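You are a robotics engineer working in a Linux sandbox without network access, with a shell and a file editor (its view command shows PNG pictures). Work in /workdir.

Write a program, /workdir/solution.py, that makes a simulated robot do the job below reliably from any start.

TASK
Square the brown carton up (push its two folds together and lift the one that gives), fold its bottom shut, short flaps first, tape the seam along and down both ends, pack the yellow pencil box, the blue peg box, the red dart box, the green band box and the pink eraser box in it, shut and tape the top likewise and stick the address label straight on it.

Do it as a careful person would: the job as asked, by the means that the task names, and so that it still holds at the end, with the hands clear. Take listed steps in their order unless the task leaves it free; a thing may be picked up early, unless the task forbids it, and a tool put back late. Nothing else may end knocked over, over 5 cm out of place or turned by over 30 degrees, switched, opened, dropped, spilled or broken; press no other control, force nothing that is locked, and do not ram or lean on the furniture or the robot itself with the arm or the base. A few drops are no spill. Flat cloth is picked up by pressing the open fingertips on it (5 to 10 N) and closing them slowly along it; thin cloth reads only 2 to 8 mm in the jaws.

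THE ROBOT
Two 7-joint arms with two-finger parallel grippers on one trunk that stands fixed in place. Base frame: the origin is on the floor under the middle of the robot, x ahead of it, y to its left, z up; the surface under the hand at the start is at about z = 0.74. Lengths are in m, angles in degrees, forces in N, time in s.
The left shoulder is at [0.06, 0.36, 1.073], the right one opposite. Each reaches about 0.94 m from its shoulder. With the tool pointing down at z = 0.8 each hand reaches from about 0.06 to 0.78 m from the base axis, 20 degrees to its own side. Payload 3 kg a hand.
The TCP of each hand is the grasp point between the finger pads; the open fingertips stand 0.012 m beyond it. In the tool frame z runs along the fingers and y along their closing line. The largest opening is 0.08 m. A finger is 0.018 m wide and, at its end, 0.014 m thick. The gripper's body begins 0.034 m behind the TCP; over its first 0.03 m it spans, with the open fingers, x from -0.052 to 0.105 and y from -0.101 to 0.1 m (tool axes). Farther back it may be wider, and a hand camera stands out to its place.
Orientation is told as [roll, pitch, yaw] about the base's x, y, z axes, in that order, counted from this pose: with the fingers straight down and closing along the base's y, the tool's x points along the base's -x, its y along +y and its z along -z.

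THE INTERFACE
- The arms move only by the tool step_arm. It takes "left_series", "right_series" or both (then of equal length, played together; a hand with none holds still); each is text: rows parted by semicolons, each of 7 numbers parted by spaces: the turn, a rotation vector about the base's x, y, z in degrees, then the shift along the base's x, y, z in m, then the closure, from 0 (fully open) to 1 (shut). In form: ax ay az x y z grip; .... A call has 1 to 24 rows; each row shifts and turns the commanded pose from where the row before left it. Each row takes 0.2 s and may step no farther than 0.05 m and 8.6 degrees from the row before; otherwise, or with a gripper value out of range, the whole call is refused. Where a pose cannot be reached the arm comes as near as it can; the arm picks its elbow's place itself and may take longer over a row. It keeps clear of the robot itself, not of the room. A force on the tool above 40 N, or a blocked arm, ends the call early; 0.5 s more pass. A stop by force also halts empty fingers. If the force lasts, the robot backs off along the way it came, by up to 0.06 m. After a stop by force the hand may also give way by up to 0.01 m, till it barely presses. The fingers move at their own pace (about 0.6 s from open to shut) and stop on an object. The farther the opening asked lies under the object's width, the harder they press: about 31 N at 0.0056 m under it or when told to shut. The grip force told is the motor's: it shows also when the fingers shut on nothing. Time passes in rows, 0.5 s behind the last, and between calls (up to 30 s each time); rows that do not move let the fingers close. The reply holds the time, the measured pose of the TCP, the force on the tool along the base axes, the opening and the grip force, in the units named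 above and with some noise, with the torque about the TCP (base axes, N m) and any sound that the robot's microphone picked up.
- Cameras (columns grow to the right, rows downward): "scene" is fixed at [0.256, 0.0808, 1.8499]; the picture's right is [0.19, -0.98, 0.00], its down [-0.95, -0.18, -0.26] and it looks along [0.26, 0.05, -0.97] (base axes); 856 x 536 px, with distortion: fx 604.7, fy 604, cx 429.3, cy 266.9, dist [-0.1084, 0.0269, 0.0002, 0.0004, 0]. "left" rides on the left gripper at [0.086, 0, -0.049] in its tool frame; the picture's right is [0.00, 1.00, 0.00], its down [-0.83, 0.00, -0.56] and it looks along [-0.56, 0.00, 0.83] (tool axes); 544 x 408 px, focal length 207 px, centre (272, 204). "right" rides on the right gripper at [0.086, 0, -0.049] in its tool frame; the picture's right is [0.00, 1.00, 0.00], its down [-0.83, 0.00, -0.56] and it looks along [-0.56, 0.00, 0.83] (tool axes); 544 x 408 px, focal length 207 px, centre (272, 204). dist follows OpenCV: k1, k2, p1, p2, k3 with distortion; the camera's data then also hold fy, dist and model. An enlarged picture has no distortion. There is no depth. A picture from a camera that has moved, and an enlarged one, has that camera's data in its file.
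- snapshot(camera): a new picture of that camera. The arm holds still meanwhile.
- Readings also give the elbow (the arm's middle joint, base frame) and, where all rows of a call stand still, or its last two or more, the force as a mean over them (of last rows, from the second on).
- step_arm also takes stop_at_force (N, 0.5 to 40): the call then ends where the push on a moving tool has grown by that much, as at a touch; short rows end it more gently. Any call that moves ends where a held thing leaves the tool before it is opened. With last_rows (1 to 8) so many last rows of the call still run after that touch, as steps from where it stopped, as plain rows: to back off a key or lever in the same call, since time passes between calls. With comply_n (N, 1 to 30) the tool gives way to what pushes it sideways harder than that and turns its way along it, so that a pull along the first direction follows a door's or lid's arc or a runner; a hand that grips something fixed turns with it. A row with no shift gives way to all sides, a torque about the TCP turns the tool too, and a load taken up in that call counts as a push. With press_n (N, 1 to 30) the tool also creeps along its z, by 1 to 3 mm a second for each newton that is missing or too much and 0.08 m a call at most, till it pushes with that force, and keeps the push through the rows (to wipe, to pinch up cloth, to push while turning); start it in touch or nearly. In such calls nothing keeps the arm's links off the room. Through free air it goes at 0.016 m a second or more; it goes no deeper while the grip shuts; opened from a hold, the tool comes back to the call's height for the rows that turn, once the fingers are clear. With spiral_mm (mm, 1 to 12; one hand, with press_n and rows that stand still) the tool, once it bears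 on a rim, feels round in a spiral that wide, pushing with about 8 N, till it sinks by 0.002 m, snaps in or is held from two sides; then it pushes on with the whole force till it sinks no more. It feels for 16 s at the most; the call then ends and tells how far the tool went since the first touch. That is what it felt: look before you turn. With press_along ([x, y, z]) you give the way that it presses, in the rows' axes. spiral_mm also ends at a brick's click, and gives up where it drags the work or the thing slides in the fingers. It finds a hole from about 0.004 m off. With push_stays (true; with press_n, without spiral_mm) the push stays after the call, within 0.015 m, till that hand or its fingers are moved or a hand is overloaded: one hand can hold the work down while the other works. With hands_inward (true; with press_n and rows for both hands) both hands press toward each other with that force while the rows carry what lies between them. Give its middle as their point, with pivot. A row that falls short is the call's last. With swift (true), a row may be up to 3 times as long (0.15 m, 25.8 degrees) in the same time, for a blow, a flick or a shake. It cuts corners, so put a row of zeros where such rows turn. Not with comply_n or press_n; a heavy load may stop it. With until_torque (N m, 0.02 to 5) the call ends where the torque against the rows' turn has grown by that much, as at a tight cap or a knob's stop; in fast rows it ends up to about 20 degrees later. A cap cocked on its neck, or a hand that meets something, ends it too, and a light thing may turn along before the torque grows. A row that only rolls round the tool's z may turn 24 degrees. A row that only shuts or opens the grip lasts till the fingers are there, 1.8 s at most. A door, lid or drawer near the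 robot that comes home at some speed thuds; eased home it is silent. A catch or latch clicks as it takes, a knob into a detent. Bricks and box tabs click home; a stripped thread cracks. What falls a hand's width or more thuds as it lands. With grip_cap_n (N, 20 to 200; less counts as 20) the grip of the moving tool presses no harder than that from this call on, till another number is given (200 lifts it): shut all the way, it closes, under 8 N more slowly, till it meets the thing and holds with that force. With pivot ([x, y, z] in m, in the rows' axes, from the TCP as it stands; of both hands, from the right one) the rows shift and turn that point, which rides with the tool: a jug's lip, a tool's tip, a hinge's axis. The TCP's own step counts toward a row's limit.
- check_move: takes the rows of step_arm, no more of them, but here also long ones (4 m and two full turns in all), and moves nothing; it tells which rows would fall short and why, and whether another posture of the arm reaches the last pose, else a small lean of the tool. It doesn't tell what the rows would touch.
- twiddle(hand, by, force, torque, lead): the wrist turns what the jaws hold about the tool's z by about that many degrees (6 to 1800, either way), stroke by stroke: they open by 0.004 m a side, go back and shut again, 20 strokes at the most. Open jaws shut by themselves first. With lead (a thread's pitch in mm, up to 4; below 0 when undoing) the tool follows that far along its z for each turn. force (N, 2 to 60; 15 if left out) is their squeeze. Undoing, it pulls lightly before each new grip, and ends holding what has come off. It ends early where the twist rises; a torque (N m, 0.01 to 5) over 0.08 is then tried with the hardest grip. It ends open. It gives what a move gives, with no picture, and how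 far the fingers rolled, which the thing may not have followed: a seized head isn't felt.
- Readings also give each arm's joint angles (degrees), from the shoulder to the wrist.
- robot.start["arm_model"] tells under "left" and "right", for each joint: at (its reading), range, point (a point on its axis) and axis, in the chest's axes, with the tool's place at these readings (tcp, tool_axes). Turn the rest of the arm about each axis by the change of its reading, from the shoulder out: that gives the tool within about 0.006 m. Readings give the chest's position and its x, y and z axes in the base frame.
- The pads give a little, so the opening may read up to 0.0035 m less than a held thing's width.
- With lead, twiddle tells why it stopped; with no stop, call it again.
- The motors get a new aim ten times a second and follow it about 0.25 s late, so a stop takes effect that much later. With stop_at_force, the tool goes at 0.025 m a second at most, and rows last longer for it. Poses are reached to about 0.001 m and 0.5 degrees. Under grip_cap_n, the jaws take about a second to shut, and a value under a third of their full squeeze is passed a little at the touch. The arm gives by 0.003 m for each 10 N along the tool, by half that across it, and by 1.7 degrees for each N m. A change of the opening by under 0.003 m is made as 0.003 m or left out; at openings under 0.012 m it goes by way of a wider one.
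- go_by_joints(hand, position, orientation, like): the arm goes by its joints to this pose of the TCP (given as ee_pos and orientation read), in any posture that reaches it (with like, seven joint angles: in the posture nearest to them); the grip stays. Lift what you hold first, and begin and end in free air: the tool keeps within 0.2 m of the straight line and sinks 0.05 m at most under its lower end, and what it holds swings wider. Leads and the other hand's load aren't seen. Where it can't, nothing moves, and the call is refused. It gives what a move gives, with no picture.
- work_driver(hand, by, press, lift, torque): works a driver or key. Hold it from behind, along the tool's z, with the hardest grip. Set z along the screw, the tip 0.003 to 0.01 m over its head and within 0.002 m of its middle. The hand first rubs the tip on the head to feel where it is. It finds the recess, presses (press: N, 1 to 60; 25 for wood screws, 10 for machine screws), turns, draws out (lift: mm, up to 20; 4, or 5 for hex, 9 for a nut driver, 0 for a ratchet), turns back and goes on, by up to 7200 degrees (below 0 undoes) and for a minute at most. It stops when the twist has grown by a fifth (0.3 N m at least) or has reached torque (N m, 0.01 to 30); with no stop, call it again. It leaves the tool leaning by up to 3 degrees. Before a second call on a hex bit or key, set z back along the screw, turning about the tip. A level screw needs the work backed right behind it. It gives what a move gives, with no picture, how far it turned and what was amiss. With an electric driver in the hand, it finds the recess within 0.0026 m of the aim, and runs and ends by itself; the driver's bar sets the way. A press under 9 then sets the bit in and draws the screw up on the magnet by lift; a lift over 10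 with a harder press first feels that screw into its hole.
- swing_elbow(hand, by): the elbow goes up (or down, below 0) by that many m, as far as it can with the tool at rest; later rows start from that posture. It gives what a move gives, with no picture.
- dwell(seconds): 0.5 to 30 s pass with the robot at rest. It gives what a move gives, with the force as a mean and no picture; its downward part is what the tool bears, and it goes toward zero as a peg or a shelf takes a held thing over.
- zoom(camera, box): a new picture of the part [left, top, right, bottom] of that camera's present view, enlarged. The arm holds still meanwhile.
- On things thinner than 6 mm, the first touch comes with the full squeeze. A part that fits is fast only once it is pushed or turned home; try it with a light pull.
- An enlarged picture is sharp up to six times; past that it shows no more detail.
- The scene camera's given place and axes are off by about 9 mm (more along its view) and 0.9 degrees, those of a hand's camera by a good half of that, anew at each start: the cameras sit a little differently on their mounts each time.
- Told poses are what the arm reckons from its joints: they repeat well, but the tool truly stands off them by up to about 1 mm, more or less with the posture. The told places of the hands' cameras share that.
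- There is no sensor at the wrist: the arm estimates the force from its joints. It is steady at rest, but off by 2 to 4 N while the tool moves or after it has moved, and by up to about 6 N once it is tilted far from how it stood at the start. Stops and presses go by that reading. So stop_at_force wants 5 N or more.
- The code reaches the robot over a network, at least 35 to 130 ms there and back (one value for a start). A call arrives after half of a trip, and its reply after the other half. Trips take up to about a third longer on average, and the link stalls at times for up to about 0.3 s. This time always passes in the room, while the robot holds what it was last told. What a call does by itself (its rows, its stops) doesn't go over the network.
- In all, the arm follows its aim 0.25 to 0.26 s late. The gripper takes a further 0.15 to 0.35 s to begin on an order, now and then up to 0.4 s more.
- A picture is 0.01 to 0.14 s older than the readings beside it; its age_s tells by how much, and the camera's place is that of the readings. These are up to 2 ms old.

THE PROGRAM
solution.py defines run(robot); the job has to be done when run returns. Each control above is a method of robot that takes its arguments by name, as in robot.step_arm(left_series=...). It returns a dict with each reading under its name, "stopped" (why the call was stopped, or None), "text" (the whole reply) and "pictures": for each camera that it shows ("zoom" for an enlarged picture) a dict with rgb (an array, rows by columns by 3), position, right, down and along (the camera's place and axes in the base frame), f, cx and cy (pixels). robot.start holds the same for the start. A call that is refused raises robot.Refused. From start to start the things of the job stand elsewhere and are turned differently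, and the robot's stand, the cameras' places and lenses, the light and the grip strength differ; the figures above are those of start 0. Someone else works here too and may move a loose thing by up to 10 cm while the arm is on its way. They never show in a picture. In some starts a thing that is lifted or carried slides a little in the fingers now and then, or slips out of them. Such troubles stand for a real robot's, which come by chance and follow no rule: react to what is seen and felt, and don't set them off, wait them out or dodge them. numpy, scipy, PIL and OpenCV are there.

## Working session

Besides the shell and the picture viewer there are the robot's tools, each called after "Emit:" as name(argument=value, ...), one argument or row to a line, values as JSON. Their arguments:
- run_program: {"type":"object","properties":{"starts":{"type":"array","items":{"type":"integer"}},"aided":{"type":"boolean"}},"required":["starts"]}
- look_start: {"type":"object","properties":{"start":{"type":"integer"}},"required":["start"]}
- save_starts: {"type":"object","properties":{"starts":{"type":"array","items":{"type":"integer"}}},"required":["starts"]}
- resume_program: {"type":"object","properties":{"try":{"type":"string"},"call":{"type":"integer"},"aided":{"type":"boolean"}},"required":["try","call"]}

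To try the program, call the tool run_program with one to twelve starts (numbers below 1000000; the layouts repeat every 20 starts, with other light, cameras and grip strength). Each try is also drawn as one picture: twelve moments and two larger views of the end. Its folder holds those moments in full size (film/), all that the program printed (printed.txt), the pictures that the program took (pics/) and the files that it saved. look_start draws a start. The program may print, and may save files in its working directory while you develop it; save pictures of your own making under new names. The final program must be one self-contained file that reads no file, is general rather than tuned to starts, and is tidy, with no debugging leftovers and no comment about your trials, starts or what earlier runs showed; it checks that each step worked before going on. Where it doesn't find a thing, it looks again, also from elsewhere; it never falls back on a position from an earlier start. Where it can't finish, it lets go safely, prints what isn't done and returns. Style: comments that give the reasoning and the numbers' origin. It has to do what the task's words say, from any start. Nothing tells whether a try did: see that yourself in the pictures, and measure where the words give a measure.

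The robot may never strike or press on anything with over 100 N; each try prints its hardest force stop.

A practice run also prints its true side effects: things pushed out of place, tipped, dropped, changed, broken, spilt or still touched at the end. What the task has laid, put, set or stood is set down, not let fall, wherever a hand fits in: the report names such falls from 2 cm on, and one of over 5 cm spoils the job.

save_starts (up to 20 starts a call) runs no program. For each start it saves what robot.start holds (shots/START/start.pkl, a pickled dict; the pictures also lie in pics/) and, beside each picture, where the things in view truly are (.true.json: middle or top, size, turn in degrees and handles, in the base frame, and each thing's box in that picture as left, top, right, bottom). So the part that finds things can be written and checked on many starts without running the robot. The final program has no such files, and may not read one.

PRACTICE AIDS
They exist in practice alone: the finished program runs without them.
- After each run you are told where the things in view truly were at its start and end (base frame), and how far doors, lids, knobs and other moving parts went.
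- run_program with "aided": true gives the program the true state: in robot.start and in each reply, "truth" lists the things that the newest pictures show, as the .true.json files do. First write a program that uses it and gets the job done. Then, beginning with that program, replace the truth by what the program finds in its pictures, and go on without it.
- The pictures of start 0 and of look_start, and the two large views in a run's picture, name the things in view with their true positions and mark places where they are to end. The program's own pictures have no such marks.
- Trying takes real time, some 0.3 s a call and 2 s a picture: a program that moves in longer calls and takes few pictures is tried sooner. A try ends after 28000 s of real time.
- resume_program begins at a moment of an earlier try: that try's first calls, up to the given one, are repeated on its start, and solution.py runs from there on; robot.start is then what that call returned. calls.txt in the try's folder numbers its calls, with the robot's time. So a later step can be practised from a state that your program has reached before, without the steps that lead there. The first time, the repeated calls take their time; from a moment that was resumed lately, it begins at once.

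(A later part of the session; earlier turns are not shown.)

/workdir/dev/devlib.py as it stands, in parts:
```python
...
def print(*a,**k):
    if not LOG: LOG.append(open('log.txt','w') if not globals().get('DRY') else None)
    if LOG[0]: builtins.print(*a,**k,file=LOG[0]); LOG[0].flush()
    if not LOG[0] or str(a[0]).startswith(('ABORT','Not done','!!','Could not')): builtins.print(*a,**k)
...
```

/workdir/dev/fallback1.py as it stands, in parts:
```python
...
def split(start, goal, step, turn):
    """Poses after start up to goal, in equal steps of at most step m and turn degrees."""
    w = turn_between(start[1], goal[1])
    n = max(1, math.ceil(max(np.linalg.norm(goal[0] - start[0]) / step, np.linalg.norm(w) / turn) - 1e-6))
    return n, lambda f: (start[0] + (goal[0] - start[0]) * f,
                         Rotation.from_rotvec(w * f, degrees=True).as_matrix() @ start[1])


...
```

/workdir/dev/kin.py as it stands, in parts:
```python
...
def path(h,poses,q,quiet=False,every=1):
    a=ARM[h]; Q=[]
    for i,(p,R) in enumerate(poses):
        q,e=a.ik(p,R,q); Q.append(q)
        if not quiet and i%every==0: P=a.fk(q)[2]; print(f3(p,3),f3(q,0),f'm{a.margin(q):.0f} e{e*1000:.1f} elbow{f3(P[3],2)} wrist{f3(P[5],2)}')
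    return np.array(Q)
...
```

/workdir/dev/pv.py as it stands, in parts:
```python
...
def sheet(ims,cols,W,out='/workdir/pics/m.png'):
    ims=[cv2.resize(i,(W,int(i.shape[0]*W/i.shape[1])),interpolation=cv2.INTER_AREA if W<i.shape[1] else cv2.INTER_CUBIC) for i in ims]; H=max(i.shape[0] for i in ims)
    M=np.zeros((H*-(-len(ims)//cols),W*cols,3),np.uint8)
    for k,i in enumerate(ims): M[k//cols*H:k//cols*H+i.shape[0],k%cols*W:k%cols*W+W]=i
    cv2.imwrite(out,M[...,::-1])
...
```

Emit:
run_program(
  starts=[136,137,138,139,140,141,142,143,144,145],
)

```text
start 136: the program ran to its end; ended at 813 s after 431 calls; force stops 0; side effects: none; picture: runs/113_start136/film.png
truly, at the start (base frame, m): brown carton middle [0.546, 0.042, 0.742], turned -77.0 degrees; yellow pencil box middle [0.582, 0.434, 0.754], turned -9.0 degrees; brown carton inside top [0.507, 0.033, 0.813], turned -77.0 degrees; blue peg box middle [0.566, 0.351, 0.76], turned -9.0 degrees; red dart box middle [0.555, 0.267, 0.755], turned -9.0 degrees; green band box middle [0.684, 0.383, 0.761], turned -9.0 degrees; pink eraser box middle [0.668, 0.284, 0.757], turned -9.0 degrees; address label middle [0.576, -0.447, 0.815], turned -87.0 degrees; brown carton back bottom flap middle [0.499, -0.113, 0.751], turned to 0.0 degrees (shut 90.0, open 0.0); brown carton back wall middle [0.578, -0.094, 0.751], turned to 178.0 degrees (shut 90.0, open 0.0); brown carton front bottom flap middle [0.467, 0.023, 0.742], turned to 0.0 degrees (shut 90.0, open 0.0); brown carton left bottom flap middle [0.463, 0.053, 0.748], turned to 0.0 degrees (shut 90.0, open 0.0); brown carton left wall middle [0.539, 0.071, 0.748], turned to 2.0 degrees (shut 90.0, open 0.0); grey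 stock tray middle [0.615, 0.343, 0.746], turned -9.0 degrees; brown carton back top flap middle [0.657, -0.075, 0.751], turned to 0.0 degrees (shut 90.0, open 0.0); brown carton front top flap middle [0.625, 0.061, 0.742], turned to 0.0 degrees (shut 90.0, open 0.0)
truly, at the end (base frame, m): brown carton middle [0.518, 0.122, 0.787], turned -1.0 degrees; pink eraser box middle [0.469, 0.052, 0.782], turned -91.0 degrees; address label middle [0.521, 0.027, 0.835], turned -89.0 degrees; label feeder middle [0.601, -0.445, 0.777], turned -87.0 degrees; brown carton front top flap middle [0.517, 0.086, 0.833], turned to 90.1 degrees (shut 90.0, open 0.0); brown carton left top flap middle [0.451, 0.052, 0.829], turned to 89.8 degrees (shut 90.0, open 0.0); grey stock tray middle [0.615, 0.343, 0.746], turned -9.0 degrees; brown carton right top flap middle [0.583, 0.048, 0.829], turned to 89.8 degrees (shut 90.0, open 0.0); brown carton left wall middle [0.415, 0.052, 0.787], turned to 89.7 degrees (shut 90.0, open 0.0); red tape gun middle [0.607, -0.253, 0.769], turned 5.0 degrees; brown carton back top flap middle [0.516, 0.014, 0.833], turned to 90.0 degrees (shut 90.0, open 0.0); brown carton right wall middle [0.619, 0.048, 0.787], turned to 89.7 degrees (shut 90.0, open 0.0)
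truly, parts that move: brown carton back bottom flap turns from 90 (shut) to 0 (open) degrees: 0 at the start, -1 to 90.1 on the way, 90 at the end; brown carton back wall turns from 90 (shut) to 0 (open) degrees: 178 at the start, 45 to 178 on the way, 90.3 at the end; brown carton front bottom flap turns from 90 (shut) to 0 (open) degrees: 0 at the start, -1.2 to 90.1 on the way, 90 at the end; brown carton left bottom flap turns from 90 (shut) to 0 (open) degrees: 0 at the start, 0 to 108.9 on the way, 89.7 at the end; brown carton left wall turns from 90 (shut) to 0 (open) degrees: 2 at the start, 2 to 135 on the way, 89.7 at the end; brown carton back top flap turns from 90 (shut) to 0 (open) degrees: 0 at the start, 0 to 90.2 on the way, 90 at the end; brown carton front top flap turns from 90 (shut) to 0 (open) degrees: 0 at the start, -0.3 to 90.2 on the way, 90.1 at the end; brown carton left top flap turns from 90 (shut) to 0 (open) degrees: 0 at the start, 0 to 109.3 on the way, 89.8 at the end
Done: the carton is packed, taped and labelled.

start 137: the program ran to its end; ended at 790 s after 409 calls; force stops 0; side effects: none; picture: runs/113_start137/film.png
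truly, at the start (base frame, m): brown carton middle [0.387, -0.004, 0.742], turned -79.0 degrees; yellow pencil box middle [0.476, 0.444, 0.754], turned -26.0 degrees; brown carton inside top [0.348, -0.011, 0.813], turned -79.0 degrees; blue peg box middle [0.437, 0.369, 0.76], turned -26.0 degrees; red dart box middle [0.402, 0.291, 0.755], turned -26.0 degrees; green band box middle [0.559, 0.365, 0.761], turned -26.0 degrees; pink eraser box middle [0.515, 0.275, 0.757], turned -26.0 degrees; carton leaflet middle [0.827, 0.001, 0.873], turned -105.0 degrees; grey stock tray middle [0.482, 0.347, 0.746], turned -26.0 degrees; brown carton back top flap middle [0.493, -0.127, 0.751], turned to 0.0 degrees (shut 90.0, open 0.0); brown carton front top flap middle [0.467, 0.011, 0.742], turned to 0.0 degrees (shut 90.0, open 0.0); brown carton back wall middle [0.413, -0.141, 0.751], turned to 178.0 degrees (shut 90.0, open 0.0); brown carton left top flap middle [0.458, 0.04, 0.748], turned to 0.0 degrees (shut 90.0, open 0.0); red tape gun middle [0.445, -0.305, 0.769], turned -9.0 degrees; brown carton left wall middle [0.382, 0.026, 0.748], turned to 2.0 degrees (shut 90.0, open 0.0); brown carton back bottom flap middle [0.333, -0.156, 0.751], turned to 0.0 degrees (shut 90.0, open 0.0)
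truly, at the end (base frame, m): brown carton middle [0.469, 0.123, 0.787], turned -1.0 degrees; pink eraser box middle [0.423, 0.053, 0.782], turned -91.0 degrees; address label middle [0.473, 0.028, 0.835], turned -91.0 degrees; label feeder middle [0.5, -0.516, 0.777], turned -93.0 degrees; red tape gun middle [0.446, -0.312, 0.769], turned -10.0 degrees; grey stock tray middle [0.482, 0.347, 0.746], turned -26.0 degrees; brown carton front top flap middle [0.468, 0.087, 0.833], turned to 89.9 degrees (shut 90.0, open 0.0); brown carton left top flap middle [0.402, 0.052, 0.829], turned to 89.7 degrees (shut 90.0, open 0.0); brown carton right top flap middle [0.534, 0.05, 0.829], turned to 89.7 degrees (shut 90.0, open 0.0); brown carton back top flap middle [0.468, 0.015, 0.833], turned to 89.9 degrees (shut 90.0, open 0.0); brown carton left wall middle [0.366, 0.052, 0.787], turned to 89.7 degrees (shut 90.0, open 0.0); brown carton front bottom flap middle [0.468, 0.087, 0.742], turned to 90.0 degrees (shut 90.0, open 0.0); brown carton right wall middle [0.57, 0.049, 0.787], turned to 89.7 degrees (shut 90.0, open 0.0); orange t-shirt middle [0.744, -0.544, 0.776], its own corners (two of the hem, then the upper outer ends) [[0.749, -0.623, 0.745], [0.74, -0.551, 0.745], [0.842, -0.494, 0.745], [0.667, -0.599, 0.745]], the middle of its top edge [0.767, -0.46, 0.749], 20% lying open; brown carton back wall middle [0.467, -0.021, 0.787], turned to 90.3 degrees (shut 90.0, open 0.0)
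truly, parts that move: brown carton back top flap turns from 90 (shut) to 0 (open) degrees: 0 at the start, -0.3 to 90 on the way, 89.9 at the end; brown carton front top flap turns from 90 (shut) to 0 (open) degrees: 0 at the start, 0 to 90 on the way, 89.9 at the end; brown carton back wall turns from 90 (shut) to 0 (open) degrees: 178 at the start, 45 to 178 on the way, 90.3 at the end; brown carton left top flap turns from 90 (shut) to 0 (open) degrees: 0 at the start, 0 to 108.4 on the way, 89.7 at the end; brown carton left wall turns from 90 (shut) to 0 (open) degrees: 2 at the start, 2 to 135 on the way, 89.7 at the end; brown carton back bottom flap turns from 90 (shut) to 0 (open) degrees: 0 at the start, -0.9 to 90.1 on the way, 90 at the end; brown carton front bottom flap turns from 90 (shut) to 0 (open) degrees: 0 at the start, -1.3 to 90.1 on the way, 90 at the end; brown carton left bottom flap turns from 90 (shut) to 0 (open) degrees: 0 at the start, 0 to 108.5 on the way, 89.7 at the end
Done: the carton is packed, taped and labelled.

start 138: the program ran to its end; ended at 817 s after 428 calls; force stops 0; side effects: none; picture: runs/113_start138/film.png
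truly, at the start (base frame, m): brown carton middle [0.463, -0.007, 0.742], turned -121.0 degrees; yellow pencil box middle [0.343, 0.403, 0.754], turned 8.0 degrees; brown carton inside top [0.429, 0.014, 0.813], turned -121.0 degrees; blue peg box middle [0.351, 0.319, 0.76], turned 8.0 degrees; red dart box middle [0.365, 0.235, 0.755], turned 8.0 degrees; green band box middle [0.456, 0.383, 0.761], turned 8.0 degrees; pink eraser box middle [0.469, 0.284, 0.757], turned 8.0 degrees; address label middle [0.469, -0.471, 0.815], turned -83.0 degrees; brown carton front top flap middle [0.533, -0.048, 0.742], turned to 0.0 degrees (shut 90.0, open 0.0); brown carton left top flap middle [0.545, -0.02, 0.748], turned to 0.0 degrees (shut 90.0, open 0.0); brown carton back top flap middle [0.462, -0.168, 0.751], turned to 0.0 degrees (shut 90.0, open 0.0); brown carton back wall middle [0.392, -0.127, 0.751], turned to 178.0 degrees (shut 90.0, open 0.0); brown carton left wall middle [0.479, 0.019, 0.748], turned to 2.0 degrees (shut 90.0, open 0.0); brown carton left bottom flap middle [0.412, 0.059, 0.748], turned to 0.0 degrees (shut 90.0, open 0.0); brown carton front bottom flap middle [0.393, 0.035, 0.742], turned to 0.0 degrees (shut 90.0, open 0.0); brown carton back bottom flap middle [0.322, -0.085, 0.751], turned to 0.0 degrees (shut 90.0, open 0.0)
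truly, at the end (base frame, m): brown carton middle [0.48, 0.12, 0.787], turned -4.0 degrees; pink eraser box middle [0.425, 0.051, 0.782], turned -97.0 degrees; address label middle [0.479, 0.024, 0.835], turned -93.0 degrees; label feeder middle [0.495, -0.468, 0.777], turned -83.0 degrees; grey stock tray middle [0.401, 0.325, 0.746], turned 8.0 degrees; brown carton front top flap middle [0.477, 0.085, 0.833], turned to 90.0 degrees (shut 90.0, open 0.0); red tape gun middle [0.482, -0.28, 0.769], turned -3.0 degrees; brown carton left top flap middle [0.409, 0.054, 0.829], turned to 89.7 degrees (shut 90.0, open 0.0); brown carton right top flap middle [0.541, 0.044, 0.829], turned to 89.7 degrees (shut 90.0, open 0.0); brown carton back top flap middle [0.472, 0.012, 0.833], turned to 90.0 degrees (shut 90.0, open 0.0); brown carton left wall middle [0.373, 0.056, 0.787], turned to 89.7 degrees (shut 90.0, open 0.0); brown carton front bottom flap middle [0.477, 0.085, 0.742], turned to 90.0 degrees (shut 90.0, open 0.0); brown carton right wall middle [0.576, 0.041, 0.787], turned to 89.7 degrees (shut 90.0, open 0.0); orange t-shirt middle [0.744, -0.544, 0.776], its own corners (two of the hem, then the upper outer ends) [[0.749, -0.623, 0.745], [0.74, -0.551, 0.745], [0.842, -0.494, 0.745], [0.667, -0.599, 0.745]], the middle of its top edge [0.767, -0.46, 0.749], 20% lying open
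truly, parts that move: brown carton front top flap turns from 90 (shut) to 0 (open) degrees: 0 at the start, -0.2 to 90.1 on the way, 90 at the end; brown carton left top flap turns from 90 (shut) to 0 (open) degrees: 0 at the start, 0 to 109.2 on the way, 89.7 at the end; brown carton back top flap turns from 90 (shut) to 0 (open) degrees: 0 at the start, -0.1 to 90.1 on the way, 90 at the end; brown carton back wall turns from 90 (shut) to 0 (open) degrees: 178 at the start, 45 to 178 on the way, 90.3 at the end; brown carton left wall turns from 90 (shut) to 0 (open) degrees: 2 at the start, 2 to 135 on the way, 89.7 at the end; brown carton left bottom flap turns from 90 (shut) to 0 (open) degrees: 0 at the start, 0 to 109 on the way, 89.7 at the end; brown carton front bottom flap turns from 90 (shut) to 0 (open) degrees: 0 at the start, -1.2 to 90.3 on the way, 90 at the end; brown carton back bottom flap turns from 90 (shut) to 0 (open) degrees: 0 at the start, -1 to 90.3 on the way, 90 at the end
Done: the carton is packed, taped and labelled.

start 139: the program ran to its end; ended at 1404 s after 717 calls; force stops 0; side effects: none; picture: runs/113_start139/film.png
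truly, at the start (base frame, m): brown carton middle [0.536, 0.148, 0.742], turned -73.0 degrees; yellow pencil box middle [0.64, 0.357, 0.754], turned 93.0 degrees; brown carton inside top [0.498, 0.136, 0.813], turned -73.0 degrees; blue peg box middle [0.725, 0.358, 0.76], turned 93.0 degrees; red dart box middle [0.81, 0.365, 0.755], turned 93.0 degrees; green band box middle [0.67, 0.468, 0.761], turned 93.0 degrees; pink eraser box middle [0.77, 0.472, 0.757], turned 93.0 degrees; address label middle [0.613, -0.371, 0.815], turned -88.0 degrees; brown carton back bottom flap middle [0.5, -0.01, 0.751], turned to 0.0 degrees (shut 90.0, open 0.0); brown carton back wall middle [0.577, 0.015, 0.751], turned to 178.0 degrees (shut 90.0, open 0.0); brown carton front bottom flap middle [0.458, 0.124, 0.742], turned to 0.0 degrees (shut 90.0, open 0.0); brown carton left bottom flap middle [0.453, 0.154, 0.748], turned to 0.0 degrees (shut 90.0, open 0.0); red tape gun middle [0.574, -0.22, 0.769], turned -4.0 degrees; brown carton left wall middle [0.527, 0.177, 0.748], turned to 2.0 degrees (shut 90.0, open 0.0); grey stock tray middle [0.723, 0.408, 0.746], turned 93.0 degrees; brown carton left top flap middle [0.601, 0.2, 0.748], turned to 0.0 degrees (shut 90.0, open 0.0)
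truly, at the end (base frame, m): brown carton middle [0.544, 0.117, 0.787], turned -5.0 degrees; pink eraser box middle [0.493, 0.046, 0.782], turned 83.0 degrees; address label middle [0.613, -0.371, 0.815], turned -88.0 degrees; brown carton front top flap middle [0.541, 0.081, 0.833], turned to 89.9 degrees (shut 90.0, open 0.0); label feeder middle [0.639, -0.371, 0.777], turned -88.0 degrees; brown carton left top flap middle [0.473, 0.051, 0.829], turned to 89.7 degrees (shut 90.0, open 0.0); brown carton left wall middle [0.438, 0.053, 0.787], turned to 89.1 degrees (shut 90.0, open 0.0); red tape gun middle [0.576, -0.216, 0.769], turned -4.0 degrees; brown carton back top flap middle [0.537, 0.009, 0.833], turned to 89.8 degrees (shut 90.0, open 0.0); brown carton right top flap middle [0.605, 0.039, 0.829], turned to 89.7 degrees (shut 90.0, open 0.0); grey stock tray middle [0.723, 0.408, 0.746], turned 93.0 degrees; brown carton right wall middle [0.641, 0.037, 0.787], turned to 89.1 degrees (shut 90.0, open 0.0)
truly, parts that move: brown carton back bottom flap turns from 90 (shut) to 0 (open) degrees: 0 at the start, -0.9 to 90.1 on the way, 90 at the end; brown carton back wall turns from 90 (shut) to 0 (open) degrees: 178 at the start, 45 to 178 on the way, 90.9 at the end; brown carton front bottom flap turns from 90 (shut) to 0 (open) degrees: 0 at the start, -1.3 to 90.1 on the way, 90 at the end; brown carton left bottom flap turns from 90 (shut) to 0 (open) degrees: 0 at the start, 0 to 109.3 on the way, 89.7 at the end; brown carton left wall turns from 90 (shut) to 0 (open) degrees: 2 at the start, 2 to 135 on the way, 89.1 at the end; brown carton left top flap turns from 90 (shut) to 0 (open) degrees: 0 at the start, 0 to 109.9 on the way,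 89.7 at the end; brown carton front top flap turns from 90 (shut) to 0 (open) degrees: 0 at the start, 0 to 90.2 on the way, 89.9 at the end; brown carton back top flap turns from 90 (shut) to 0 (open) degrees: 0 at the start, -0.5 to 90.2 on the way, 89.8 at the end
Could not tape the bottom: the tape does not take hold on the far end
Could not tape the bottom: the tape gun has slipped out of the fingers
Could not tape the bottom: no tape shows on the near end
Could not tape the bottom: a flap has slipped past the finger that holds it down
Could not tape the top: no tape shows on the near end
Could not tape the top: a flap has slipped past the finger that holds it down
Could not tape the top: a flap has slipped past the finger that holds it down
Could not tape the top: a flap has slipped past the finger that holds it down
Could not tape the top: a flap has slipped past the finger that holds it down
Could not tape the top: a flap has slipped past the finger that holds it down
Could not tape the top: a flap has slipped past the finger that holds it down
Not done: tape the top; stick the label on; take the hands clear

start 140: the program ran to its end; ended at 792 s after 436 calls; force stops 0; side effects: none; picture: runs/113_start140/film.png
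truly, at the start (base frame, m): yellow pencil box middle [0.42, 0.548, 0.754], turned 28.0 degrees; brown carton inside top [0.459, 0.199, 0.813], turned -113.0 degrees; blue peg box middle [0.457, 0.472, 0.76], turned 28.0 degrees; red dart box middle [0.5, 0.398, 0.755], turned 28.0 degrees; green band box middle [0.532, 0.569, 0.761], turned 28.0 degrees; pink eraser box middle [0.58, 0.481, 0.757], turned 28.0 degrees; address label middle [0.494, -0.353, 0.815], turned -66.0 degrees; brown carton back wall middle [0.442, 0.055, 0.751], turned to 178.0 degrees (shut 90.0, open 0.0); brown carton back top flap middle [0.517, 0.023, 0.751], turned to 0.0 degrees (shut 90.0, open 0.0); brown carton back bottom flap middle [0.367, 0.086, 0.751], turned to 0.0 degrees (shut 90.0, open 0.0); brown carton left wall middle [0.507, 0.212, 0.748], turned to 2.0 degrees (shut 90.0, open 0.0); brown carton front top flap middle [0.571, 0.152, 0.742], turned to 0.0 degrees (shut 90.0, open 0.0); brown carton left top flap middle [0.579, 0.182, 0.748], turned to 0.0 degrees (shut 90.0, open 0.0); brown carton front bottom flap middle [0.421, 0.215, 0.742], turned to 0.0 degrees (shut 90.0, open 0.0); brown carton left bottom flap middle [0.436, 0.242, 0.748], turned to 0.0 degrees (shut 90.0, open 0.0); grey stock tray middle [0.501, 0.495, 0.746], turned 28.0 degrees
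truly, at the end (base frame, m): brown carton middle [0.466, 0.124, 0.787], turned -1.0 degrees; pink eraser box middle [0.417, 0.05, 0.782], turned -92.0 degrees; address label middle [0.47, 0.028, 0.835], turned -90.0 degrees; label feeder middle [0.518, -0.342, 0.777], turned -66.0 degrees; brown carton front top flap middle [0.465, 0.088, 0.833], turned to 90.0 degrees (shut 90.0, open 0.0); brown carton left top flap middle [0.399, 0.052, 0.829], turned to 89.7 degrees (shut 90.0, open 0.0); brown carton right top flap middle [0.531, 0.051, 0.829], turned to 89.7 degrees (shut 90.0, open 0.0); grey stock tray middle [0.501, 0.495, 0.746], turned 28.0 degrees; brown carton back top flap middle [0.465, 0.016, 0.833], turned to 90.0 degrees (shut 90.0, open 0.0); brown carton left wall middle [0.363, 0.052, 0.787], turned to 89.7 degrees (shut 90.0, open 0.0); red tape gun middle [0.494, -0.157, 0.769], turned -7.0 degrees; brown carton right wall middle [0.567, 0.051, 0.787], turned to 89.7 degrees (shut 90.0, open 0.0); brown carton back wall middle [0.465, -0.02, 0.787], turned to 90.3 degrees (shut 90.0, open 0.0)
truly, parts that move: brown carton back wall turns from 90 (shut) to 0 (open) degrees: 178 at the start, 45 to 178 on the way, 90.3 at the end; brown carton back top flap turns from 90 (shut) to 0 (open) degrees: 0 at the start, 0 to 90.2 on the way, 90 at the end; brown carton back bottom flap turns from 90 (shut) to 0 (open) degrees: 0 at the start, -0.7 to 90.1 on the way, 90 at the end; brown carton left wall turns from 90 (shut) to 0 (open) degrees: 2 at the start, 2 to 135 on the way, 89.7 at the end; brown carton front top flap turns from 90 (shut) to 0 (open) degrees: 0 at the start, -0.3 to 90.2 on the way, 90 at the end; brown carton left top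 flap turns from 90 (shut) to 0 (open) degrees: 0 at the start, 0 to 109.2 on the way, 89.7 at the end; brown carton front bottom flap turns from 90 (shut) to 0 (open) degrees: 0 at the start, -1.3 to 90.1 on the way, 90 at the end; brown carton left bottom flap turns from 90 (shut) to 0 (open) degrees: 0 at the start, 0 to 108.5 on the way, 89.7 at the end
Done: the carton is packed, taped and labelled.

start 141: the program ran to its end; ended at 803 s after 441 calls; force stops 0; side effects: none; picture: runs/113_start141/film.png
truly, at the start (base frame, m): brown carton middle [0.462, 0.053, 0.742], turned -68.0 degrees; yellow pencil box middle [0.511, 0.32, 0.754], turned 99.0 degrees; brown carton inside top [0.426, 0.038, 0.813], turned -68.0 degrees; blue peg box middle [0.596, 0.331, 0.76], turned 99.0 degrees; red dart box middle [0.679, 0.347, 0.755], turned 99.0 degrees; green band box middle [0.529, 0.434, 0.761], turned 99.0 degrees; pink eraser box middle [0.628, 0.449, 0.757], turned 99.0 degrees; address label middle [0.473, -0.537, 0.815], turned -75.0 degrees; grey stock tray middle [0.588, 0.38, 0.746], turned 99.0 degrees; brown carton back bottom flap middle [0.44, -0.107, 0.751], turned to 0.0 degrees (shut 90.0, open 0.0); brown carton front bottom flap middle [0.387, 0.022, 0.742], turned to 0.0 degrees (shut 90.0, open 0.0); brown carton left bottom flap middle [0.379, 0.052, 0.748], turned to 0.0 degrees (shut 90.0, open 0.0); brown carton back wall middle [0.515, -0.077, 0.751], turned to 178.0 degrees (shut 90.0, open 0.0); brown carton left wall middle [0.451, 0.081, 0.748], turned to 2.0 degrees (shut 90.0, open 0.0); brown carton back top flap middle [0.59, -0.046, 0.751], turned to 0.0 degrees (shut 90.0, open 0.0); brown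 carton left top flap middle [0.523, 0.11, 0.748], turned to 0.0 degrees (shut 90.0, open 0.0)
truly, at the end (base frame, m): brown carton middle [0.439, 0.122, 0.787], turned -2.0 degrees; pink eraser box middle [0.391, 0.053, 0.782], turned -92.0 degrees; address label middle [0.441, 0.029, 0.835], turned -92.0 degrees; label feeder middle [0.498, -0.53, 0.777], turned -75.0 degrees; red tape gun middle [0.46, -0.298, 0.769], turned 3.0 degrees; brown carton front top flap middle [0.438, 0.087, 0.833], turned to 90.0 degrees (shut 90.0, open 0.0); grey stock tray middle [0.588, 0.38, 0.746], turned 99.0 degrees; brown carton right top flap middle [0.503, 0.048, 0.829], turned to 89.7 degrees (shut 90.0, open 0.0); brown carton left top flap middle [0.371, 0.053, 0.829], turned to 89.7 degrees (shut 90.0, open 0.0); brown carton back top flap middle [0.436, 0.014, 0.833], turned to 89.9 degrees (shut 90.0, open 0.0); brown carton right wall middle [0.539, 0.047, 0.787], turned to 89.7 degrees (shut 90.0, open 0.0); brown carton left wall middle [0.335, 0.054, 0.787], turned to 89.7 degrees (shut 90.0, open 0.0); orange t-shirt middle [0.744, -0.544, 0.776], its own corners (two of the hem, then the upper outer ends) [[0.748, -0.623, 0.745], [0.74, -0.551, 0.745], [0.842, -0.495, 0.745], [0.667, -0.599, 0.745]], the middle of its top edge [0.767, -0.46, 0.749], 20% lying open
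truly, parts that move: brown carton back bottom flap turns from 90 (shut) to 0 (open) degrees: 0 at the start, -0.8 to 90.1 on the way, 90 at the end; brown carton front bottom flap turns from 90 (shut) to 0 (open) degrees: 0 at the start, -1.2 to 90.1 on the way, 90 at the end; brown carton left bottom flap turns from 90 (shut) to 0 (open) degrees: 0 at the start, 0 to 109.5 on the way, 89.7 at the end; brown carton back wall turns from 90 (shut) to 0 (open) degrees: 178 at the start, 45 to 178 on the way, 90.3 at the end; brown carton left wall turns from 90 (shut) to 0 (open) degrees: 2 at the start, 2 to 135 on the way, 89.7 at the end; brown carton back top flap turns from 90 (shut) to 0 (open) degrees: 0 at the start, -0.2 to 90.1 on the way, 89.9 at the end; brown carton left top flap turns from 90 (shut) to 0 (open) degrees: 0 at the start, 0 to 108.7 on the way, 89.7 at the end; brown carton front top flap turns from 90 (shut) to 0 (open) degrees: 0 at the start, 0 to 90.1 on the way, 90 at the end
Done: the carton is packed, taped and labelled.

start 142: the program ran to its end; ended at 818 s after 430 calls; force stops 0; side effects: none; picture: runs/113_start142/film.png
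truly, at the start (base frame, m): yellow pencil box middle [0.821, 0.501, 0.754], turned -101.0 degrees; brown carton inside top [0.528, 0.194, 0.813], turned -102.0 degrees; blue peg box middle [0.738, 0.52, 0.76], turned -101.0 degrees; red dart box middle [0.655, 0.534, 0.755], turned -101.0 degrees; green band box middle [0.766, 0.4, 0.761], turned -101.0 degrees; pink eraser box middle [0.668, 0.42, 0.757], turned -101.0 degrees; address label middle [0.625, -0.361, 0.815], turned -89.0 degrees; brown carton back bottom flap middle [0.459, 0.065, 0.751], turned to 0.0 degrees (shut 90.0, open 0.0); brown carton back wall middle [0.539, 0.049, 0.751], turned to 178.0 degrees (shut 90.0, open 0.0); brown carton back top flap middle [0.619, 0.032, 0.751], turned to 0.0 degrees (shut 90.0, open 0.0); brown carton front bottom flap middle [0.487, 0.202, 0.742], turned to 0.0 degrees (shut 90.0, open 0.0); brown carton left bottom flap middle [0.497, 0.231, 0.748], turned to 0.0 degrees (shut 90.0, open 0.0); brown carton left wall middle [0.573, 0.215, 0.748], turned to 2.0 degrees (shut 90.0, open 0.0); red tape gun middle [0.589, -0.155, 0.769], turned 2.0 degrees; brown carton front top flap middle [0.647, 0.169, 0.742], turned to 0.0 degrees (shut 90.0, open 0.0); brown carton left top flap middle [0.649, 0.2, 0.748], turned to 0.0 degrees (shut 90.0, open 0.0)
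truly, at the end (base frame, m): brown carton middle [0.513, 0.121, 0.787], turned -1.0 degrees; pink eraser box middle [0.462, 0.051, 0.782], turned -91.0 degrees; address label middle [0.515, 0.023, 0.836], turned -91.0 degrees; brown carton front top flap middle [0.512, 0.086, 0.833], turned to 90.0 degrees (shut 90.0, open 0.0); brown carton left top flap middle [0.446, 0.051, 0.829], turned to 89.7 degrees (shut 90.0, open 0.0); label feeder middle [0.651, -0.361, 0.777], turned -89.0 degrees; brown carton right top flap middle [0.578, 0.049, 0.829], turned to 89.7 degrees (shut 90.0, open 0.0); brown carton back top flap middle [0.512, 0.013, 0.833], turned to 89.9 degrees (shut 90.0, open 0.0); brown carton left wall middle [0.41, 0.051, 0.787], turned to 89.7 degrees (shut 90.0, open 0.0); brown carton front bottom flap middle [0.512, 0.086, 0.742], turned to 90.0 degrees (shut 90.0, open 0.0); brown carton right wall middle [0.614, 0.048, 0.787], turned to 89.7 degrees (shut 90.0, open 0.0); red tape gun middle [0.591, -0.155, 0.769], turned 2.0 degrees
truly, parts that move: brown carton back bottom flap turns from 90 (shut) to 0 (open) degrees: 0 at the start, -0.7 to 90.1 on the way, 90 at the end; brown carton back wall turns from 90 (shut) to 0 (open) degrees: 178 at the start, 45 to 178 on the way, 90.3 at the end; brown carton back top flap turns from 90 (shut) to 0 (open) degrees: 0 at the start, 0 to 90.1 on the way, 89.9 at the end; brown carton front bottom flap turns from 90 (shut) to 0 (open) degrees: 0 at the start, -1.3 to 90.1 on the way, 90 at the end; brown carton left bottom flap turns from 90 (shut) to 0 (open) degrees: 0 at the start, 0 to 108.9 on the way, 89.7 at the end; brown carton left wall turns from 90 (shut) to 0 (open) degrees: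 2 at the start, 2 to 135 on the way, 89.7 at the end; brown carton front top flap turns from 90 (shut) to 0 (open) degrees: 0 at the start, -0.1 to 90.1 on the way, 90 at the end; brown carton left top flap turns from 90 (shut) to 0 (open) degrees: 0 at the start, 0 to 108.9 on the way, 89.7 at the end
Done: the carton is packed, taped and labelled.

start 143: the program ran to its end; ended at 859 s after 483 calls; force stops 0; side effects: none; picture: runs/113_start143/film.png
truly, at the start (base frame, m): brown carton middle [0.436, 0.139, 0.742], turned -99.0 degrees; yellow pencil box middle [0.618, 0.349, 0.754], turned -175.0 degrees; brown carton inside top [0.397, 0.145, 0.813], turned -99.0 degrees; blue peg box middle [0.613, 0.434, 0.76], turned -175.0 degrees; red dart box middle [0.602, 0.518, 0.755], turned -175.0 degrees; green band box middle [0.507, 0.374, 0.761], turned -175.0 degrees; pink eraser box middle [0.497, 0.473, 0.757], turned -175.0 degrees; address label middle [0.478, -0.431, 0.815], turned -89.0 degrees; carton leaflet middle [0.77, 0.037, 0.873], turned -82.0 degrees; grey stock tray middle [0.564, 0.429, 0.746], turned -175.0 degrees; brown carton back top flap middle [0.495, -0.011, 0.751], turned to 0.0 degrees (shut 90.0, open 0.0); brown carton front top flap middle [0.516, 0.127, 0.742], turned to 0.0 degrees (shut 90.0, open 0.0); brown carton left top flap middle [0.517, 0.157, 0.748], turned to 0.0 degrees (shut 90.0, open 0.0); brown carton back wall middle [0.415, 0.001, 0.751], turned to 178.0 degrees (shut 90.0, open 0.0); red tape gun middle [0.425, -0.22, 0.769], turned -4.0 degrees
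truly, at the end (base frame, m): brown carton middle [0.449, 0.119, 0.787], turned -3.0 degrees; pink eraser box middle [0.394, 0.049, 0.782], turned 87.0 degrees; address label middle [0.446, 0.024, 0.835], turned -93.0 degrees; label feeder middle [0.504, -0.43, 0.777], turned -89.0 degrees; brown carton front top flap middle [0.447, 0.084, 0.833], turned to 90.0 degrees (shut 90.0, open 0.0); red tape gun middle [0.426, -0.22, 0.769], turned -4.0 degrees; grey stock tray middle [0.564, 0.429, 0.746], turned -175.0 degrees; brown carton left top flap middle [0.379, 0.052, 0.829], turned to 89.7 degrees (shut 90.0, open 0.0); brown carton right top flap middle [0.511, 0.044, 0.829], turned to 89.7 degrees (shut 90.0, open 0.0); brown carton back top flap middle [0.443, 0.012, 0.833], turned to 89.9 degrees (shut 90.0, open 0.0); brown carton left wall middle [0.343, 0.054, 0.787], turned to 89.5 degrees (shut 90.0, open 0.0); brown carton right wall middle [0.547, 0.042, 0.787], turned to 89.5 degrees (shut 90.0, open 0.0); orange t-shirt middle [0.744, -0.444, 0.776], its own corners (two of the hem, then the upper outer ends) [[0.748, -0.523, 0.745], [0.74, -0.451, 0.745], [0.842, -0.395, 0.745], [0.667, -0.499, 0.745]], the middle of its top edge [0.767, -0.36, 0.749], 20% lying open; white washing tub middle [0.753, -0.447, 0.78], turned 0.0 degrees
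truly, parts that move: brown carton back top flap turns from 90 (shut) to 0 (open) degrees: 0 at the start, 0 to 90 on the way, 89.9 at the end; brown carton front top flap turns from 90 (shut) to 0 (open) degrees: 0 at the start, -0.2 to 90 on the way, 90 at the end; brown carton left top flap turns from 90 (shut) to 0 (open) degrees: 0 at the start, 0 to 108.8 on the way, 89.7 at the end; brown carton back wall turns from 90 (shut) to 0 (open) degrees: 178 at the start, 45 to 178 on the way, 90.5 at the end; brown carton back bottom flap turns from 90 (shut) to 0 (open) degrees: 0 at the start, -0.7 to 90.1 on the way, 90 at the end; brown carton right top flap turns from 90 (shut) to 0 (open) degrees: -0 at the start, -0 to 108.3 on the way, 89.7 at the end; brown carton right wall turns from 90 (shut) to 0 (open) degrees: 2 at the start, 2 to 135 on the way, 89.5 at the end; brown carton right bottom flap turns from 90 (shut) to 0 (open) degrees: -0 at the start, -0 to 107.5 on the way, 89.7 at the end
Could not tape the top: the tape gun has slipped out of the fingers
Done: the carton is packed, taped and labelled.

start 144: the program ran to its end; ended at 811 s after 434 calls; force stops 1, the hardest at 40 N; side effects: none; picture: runs/113_start144/film.png
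truly, at the start (base frame, m): brown carton middle [0.434, 0.097, 0.742], turned -90.0 degrees; yellow pencil box middle [0.47, 0.457, 0.754], turned 65.0 degrees; brown carton inside top [0.394, 0.097, 0.813], turned -90.0 degrees; blue peg box middle [0.546, 0.418, 0.76], turned 65.0 degrees; red dart box middle [0.624, 0.385, 0.755], turned 65.0 degrees; green band box middle [0.548, 0.541, 0.761], turned 65.0 degrees; pink eraser box middle [0.638, 0.499, 0.757], turned 65.0 degrees; address label middle [0.487, -0.437, 0.815], turned -61.0 degrees; brown carton back top flap middle [0.515, -0.043, 0.751], turned to 0.0 degrees (shut 90.0, open 0.0); brown carton back wall middle [0.434, -0.043, 0.751], turned to 178.0 degrees (shut 90.0, open 0.0); brown carton back bottom flap middle [0.352, -0.043, 0.751], turned to 0.0 degrees (shut 90.0, open 0.0); red tape gun middle [0.502, -0.217, 0.769], turned -3.0 degrees; brown carton front top flap middle [0.515, 0.097, 0.742], turned to 0.0 degrees (shut 90.0, open 0.0); grey stock tray middle [0.567, 0.464, 0.746], turned 65.0 degrees; brown carton left top flap middle [0.511, 0.127, 0.748], turned to 0.0 degrees (shut 90.0, open 0.0); brown carton left wall middle [0.434, 0.127, 0.748], turned to 2.0 degrees (shut 90.0, open 0.0)
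truly, at the end (base frame, m): brown carton middle [0.478, 0.121, 0.787], turned -4.0 degrees; pink eraser box middle [0.427, 0.051, 0.782], turned 86.0 degrees; address label middle [0.475, 0.024, 0.835], turned -94.0 degrees; label feeder middle [0.51, -0.424, 0.777], turned -61.0 degrees; brown carton front top flap middle [0.475, 0.085, 0.833], turned to 90.0 degrees (shut 90.0, open 0.0); brown carton left top flap middle [0.407, 0.054, 0.829], turned to 89.7 degrees (shut 90.0, open 0.0); red tape gun middle [0.503, -0.217, 0.769], turned -3.0 degrees; brown carton right top flap middle [0.539, 0.044, 0.829], turned to 89.7 degrees (shut 90.0, open 0.0); grey stock tray middle [0.567, 0.464, 0.746], turned 65.0 degrees; brown carton back top flap middle [0.47, 0.013, 0.833], turned to 89.9 degrees (shut 90.0, open 0.0); brown carton left wall middle [0.371, 0.057, 0.787], turned to 89.7 degrees (shut 90.0, open 0.0); brown carton front bottom flap middle [0.475, 0.085, 0.742], turned to 90.0 degrees (shut 90.0, open 0.0); brown carton right wall middle [0.574, 0.041, 0.787], turned to 89.7 degrees (shut 90.0, open 0.0)
truly, parts that move: brown carton back top flap turns from 90 (shut) to 0 (open) degrees: 0 at the start, 0 to 90.1 on the way, 89.9 at the end; brown carton back wall turns from 90 (shut) to 0 (open) degrees: 178 at the start, 45 to 178 on the way, 90.3 at the end; brown carton back bottom flap turns from 90 (shut) to 0 (open) degrees: 0 at the start, -0.7 to 90.1 on the way, 90 at the end; brown carton front top flap turns from 90 (shut) to 0 (open) degrees: 0 at the start, -0.3 to 90.1 on the way, 90 at the end; brown carton left top flap turns from 90 (shut) to 0 (open) degrees: 0 at the start, 0 to 109 on the way, 89.7 at the end; brown carton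 left wall turns from 90 (shut) to 0 (open) degrees: 2 at the start, 2 to 135 on the way, 89.7 at the end; brown carton left bottom flap turns from 90 (shut) to 0 (open) degrees: 0 at the start, 0 to 109.1 on the way, 89.7 at the end; brown carton right top flap turns from 90 (shut) to 0 (open) degrees: -0 at the start, -0 to 109.9 on the way, 89.7 at the end
Could not square the carton: the arm was stopped: stopped in row 2 (right hand): the force on the tool passed its limit at 40 N (the readings are from after the stop); the commanded pose is now the measured one
Done: the carton is packed, taped and labelled.

start 145: the program ran to its end; ended at 799 s after 438 calls; force stops 0; side effects: none; picture: runs/113_start145/film.png
truly, at the start (base frame, m): brown carton middle [0.428, 0.02, 0.742], turned -90.0 degrees; yellow pencil box middle [0.495, 0.38, 0.754], turned 58.0 degrees; brown carton inside top [0.388, 0.02, 0.813], turned -90.0 degrees; blue peg box middle [0.566, 0.333, 0.76], turned 58.0 degrees; red dart box middle [0.639, 0.29, 0.755], turned 58.0 degrees; green band box middle [0.582, 0.454, 0.761], turned 58.0 degrees; pink eraser box middle [0.667, 0.401, 0.757], turned 58.0 degrees; address label middle [0.472, -0.485, 0.815], turned -90.0 degrees; grey stock tray middle [0.592, 0.375, 0.746], turned 58.0 degrees; brown carton back wall middle [0.428, -0.12, 0.751], turned to 178.0 degrees (shut 90.0, open 0.0); brown carton back bottom flap middle [0.347, -0.12, 0.751], turned to 0.0 degrees (shut 90.0, open 0.0); brown carton left wall middle [0.428, 0.05, 0.748], turned to 2.0 degrees (shut 90.0, open 0.0); brown carton right wall middle [0.428, -0.15, 0.744], turned to 2.0 degrees (shut 90.0, open 0.0); brown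 carton back top flap middle [0.509, -0.12, 0.751], turned to 0.0 degrees (shut 90.0, open 0.0); brown carton front bottom flap middle [0.347, 0.02, 0.742], turned to 0.0 degrees (shut 90.0, open 0.0); brown carton left bottom flap middle [0.351, 0.05, 0.748], turned to 0.0 degrees (shut 90.0, open 0.0)
truly, at the end (base frame, m): brown carton middle [0.438, 0.12, 0.787], turned -1.0 degrees; pink eraser box middle [0.384, 0.05, 0.782], turned 85.0 degrees; address label middle [0.442, 0.025, 0.835], turned -91.0 degrees; label feeder middle [0.498, -0.485, 0.777], turned -90.0 degrees; red tape gun middle [0.455, -0.295, 0.769], turned 1.0 degrees; brown carton front top flap middle [0.438, 0.085, 0.833], turned to 90.1 degrees (shut 90.0, open 0.0); grey stock tray middle [0.592, 0.375, 0.746], turned 58.0 degrees; brown carton right top flap middle [0.503, 0.047, 0.829], turned to 89.8 degrees (shut 90.0, open 0.0); brown carton left top flap middle [0.371, 0.05, 0.829], turned to 89.8 degrees (shut 90.0, open 0.0); brown carton back top flap middle [0.436, 0.012, 0.833], turned to 90.1 degrees (shut 90.0, open 0.0); brown carton right wall middle [0.539, 0.046, 0.787], turned to 89.7 degrees (shut 90.0, open 0.0); brown carton front bottom flap middle [0.438, 0.085, 0.742], turned to 90.0 degrees (shut 90.0, open 0.0); brown carton left wall middle [0.335, 0.051, 0.787], turned to 89.7 degrees (shut 90.0, open 0.0); orange t-shirt middle [0.744, -0.544, 0.776], its own corners (two of the hem, then the upper outer ends) [[0.748, -0.623, 0.745], [0.74, -0.551, 0.745], [0.842, -0.495, 0.745], [0.667, -0.599, 0.745]], the middle of its top edge [0.767, -0.46, 0.749], 20% lying open
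truly, parts that move: brown carton back wall turns from 90 (shut) to 0 (open) degrees: 178 at the start, 45 to 178 on the way, 90.3 at the end; brown carton back bottom flap turns from 90 (shut) to 0 (open) degrees: 0 at the start, -0.4 to 90.1 on the way, 90 at the end; brown carton left wall turns from 90 (shut) to 0 (open) degrees: 2 at the start, 2 to 135 on the way, 89.7 at the end; brown carton right wall turns from 90 (shut) to 0 (open) degrees: 2 at the start, 2 to 135 on the way, 89.7 at the end; brown carton back top flap turns from 90 (shut) to 0 (open) degrees: 0 at the start, -1 to 90.2 on the way, 90.1 at the end; brown carton front bottom flap turns from 90 (shut) to 0 (open) degrees: 0 at the start, -1.2 to 90.1 on the way, 90 at the end; brown carton left bottom flap turns from 90 (shut) to 0 (open) degrees: 0 at the start, 0 to 108.7 on the way, 89.7 at the end; brown carton right bottom flap turns from 90 (shut) to 0 (open) degrees: -0 at the start, -0 to 107.5 on the way, 89.7 at the end
Done: the carton is packed, taped and labelled.
```

View /workdir/runs/113_start139/film.png

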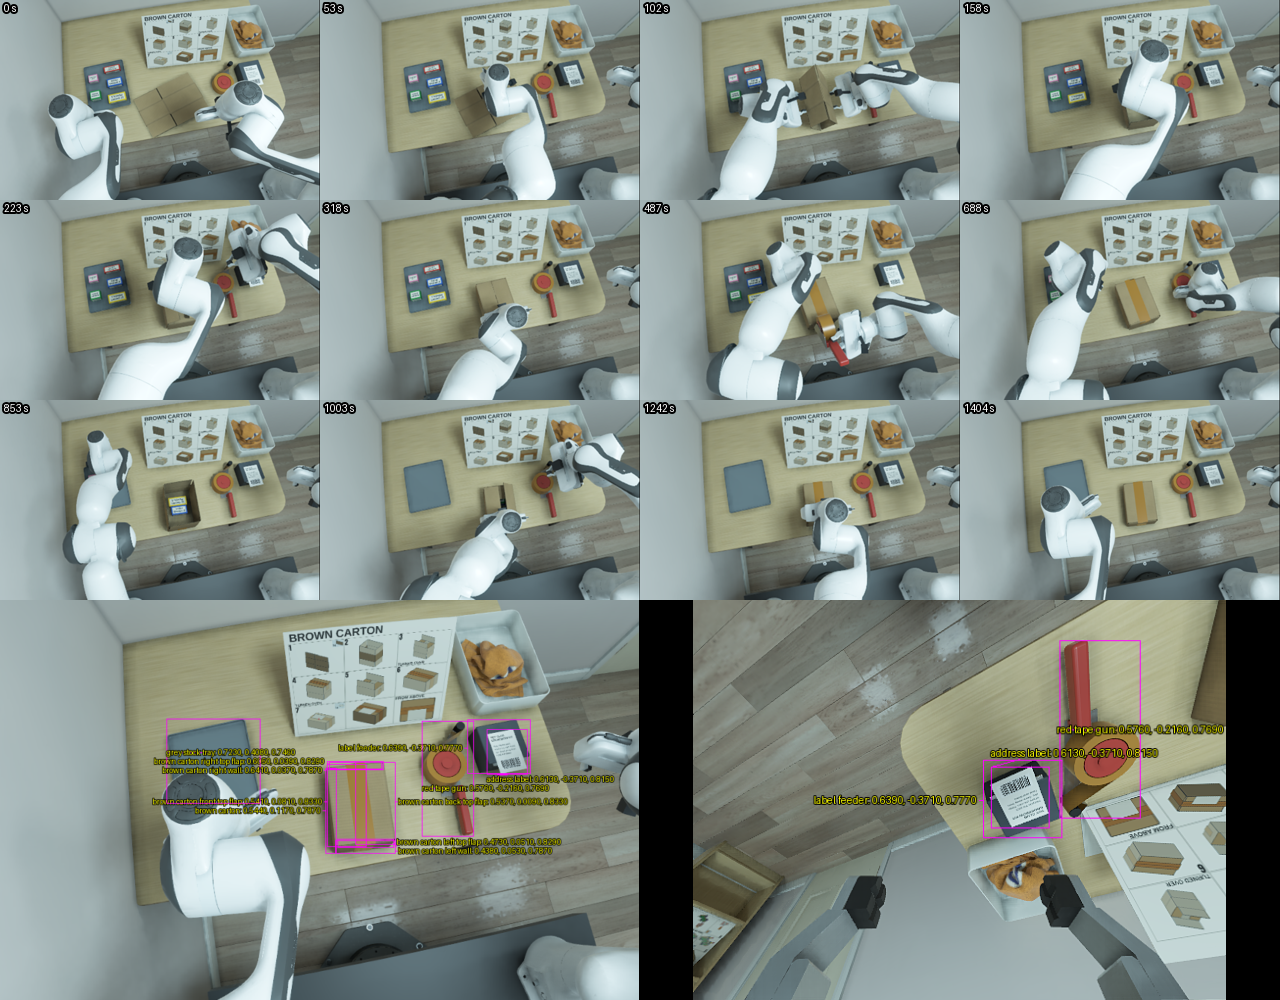

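```bash
cd /workdir; ls runs/113_start139/ runs/113_start139/pics | head -20; ls runs/113_start139/pics | wc -l; cat dev/pv.py; head -5 runs/113_start139/calls.txt
```

```text
runs/113_start139/:
calls.txt
film
film.png
pics
printed.txt
solution.py

runs/113_start139/pics:
000_left.json
000_left.png
000_right.json
000_right.png
000_scene.json
000_scene.png
003_right.json
003_right.png
006_right.json
006_right.png
008_right.json
232
# montage of saved views: pv.py RUN COLS WIDTH sel...   (sel: numbers, a:b, or text in step/kind)
import sys,glob,pickle,cv2,numpy as np,os
def load(run):
    d=glob.glob(f'/workdir/runs/{run}*')[0]; return [dict(pickle.load(open(f,'rb')),n=int(f[-7:-4]),run=os.path.basename(d)) for f in sorted(glob.glob(d+'/view*.pkl'))]
def sheet(ims,cols,W,out='/workdir/pics/m.png'):
    ims=[cv2.resize(i,(W,int(i.shape[0]*W/i.shape[1])),interpolation=cv2.INTER_AREA if W<i.shape[1] else cv2.INTER_CUBIC) for i in ims]; H=max(i.shape[0] for i in ims)
    M=np.zeros((H*-(-len(ims)//cols),W*cols,3),np.uint8)
    for k,i in enumerate(ims): M[k//cols*H:k//cols*H+i.shape[0],k%cols*W:k%cols*W+W]=i
    cv2.imwrite(out,M[...,::-1])
def tag(im,t): im=np.ascontiguousarray(im).copy(); cv2.putText(im,t,(4,18),0,.6,(0,0,0),3); cv2.putText(im,t,(4,18),0,.6,(255,255,0),1); return im
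if __name__=='__main__':
    V=load(sys.argv[1]); o=[]
    for s in sys.argv[4:] or [':']:
        if ':' in s: a,b=s.split(':'); o+=V[int(a) if a else None:int(b) if b else None]
        elif s.isdigit(): o+=[v for v in V if v['n']==int(s)]
        else: o+=[v for v in V if s in v['step'] or s in v.get('kind','')]
    sheet([tag(v['pic']['rgb'],f"{v['n']} {v['arm'][0]} {v.get('kind','')}") for v in o],int(sys.argv[2]),int(sys.argv[3]))
1 1.1 s dwell
2 2.4 s go_by_joints
3 2.5 s snapshot
4 5.2 s go_by_joints
5 5.3 s snapshot
```

```bash
cd /workdir; cat > dev/pp.py <<'E'
# montage of an unaided run's pictures: pp.py RUN COLS WIDTH from to
import sys,glob,cv2,os
sys.path.insert(0,'/workdir/dev'); from pv import sheet,tag
d=glob.glob(f'/workdir/runs/{sys.argv[1]}*')[0]; fs=[f for f in sorted(glob.glob(d+'/pics/*.png')) if int(sys.argv[4])<=int(os.path.basename(f).split('_')[0])<=int(sys.argv[5])]
sheet([tag(cv2.imread(f)[...,::-1],os.path.basename(f)[:-4]) for f in fs],int(sys.argv[2]),int(sys.argv[3])); print(len(fs))
E
grep -E 'zoom|snapshot' runs/113_start139/calls.txt | awk '{printf "%s:%d ",$1,$2}'
```

```text
3:2 5:5 7:9 9:11 11:14 13:16 15:21 17:23 19:48 28:61 35:71 42:82 59:116 69:143 75:158 81:171 96:201 104:222 109:234 111:240 114:244 118:248 121:255 158:308 163:322 165:331 168:335 172:339 183:358 186:367 191:377 193:387 195:394 198:397 207:407 210:410 219:418 222:421 226:426 229:433 251:471 272:508 274:516 276:518 278:520 287:534 292:549 301:570 306:592 308:599 311:603 315:608 320:617 344:656 367:693 369:704 371:707 384:736 397:759 400:766 402:769 404:771 405:772 407:774 408:774 411:781 422:799 425:805 426:806 430:813 441:831 444:837 446:840 448:842 449:843 451:845 452:846 456:853 467:872 470:878 471:878 475:885 486:902 489:908 490:909 494:916 505:933 511:946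 517:960 532:991 540:1011 545:1021 547:1031 550:1036 554:1040 558:1048 581:1086 613:1134 615:1137 617:1139 619:1141 629:1157 634:1170 644:1194 649:1211 659:1236 664:1250 674:1276 679:1294 689:1322 694:1336 704:1361 709:1381 
```

```bash
cd /workdir; python3 dev/pp.py 113_start139 4 400 545 665
```

```text
12
```

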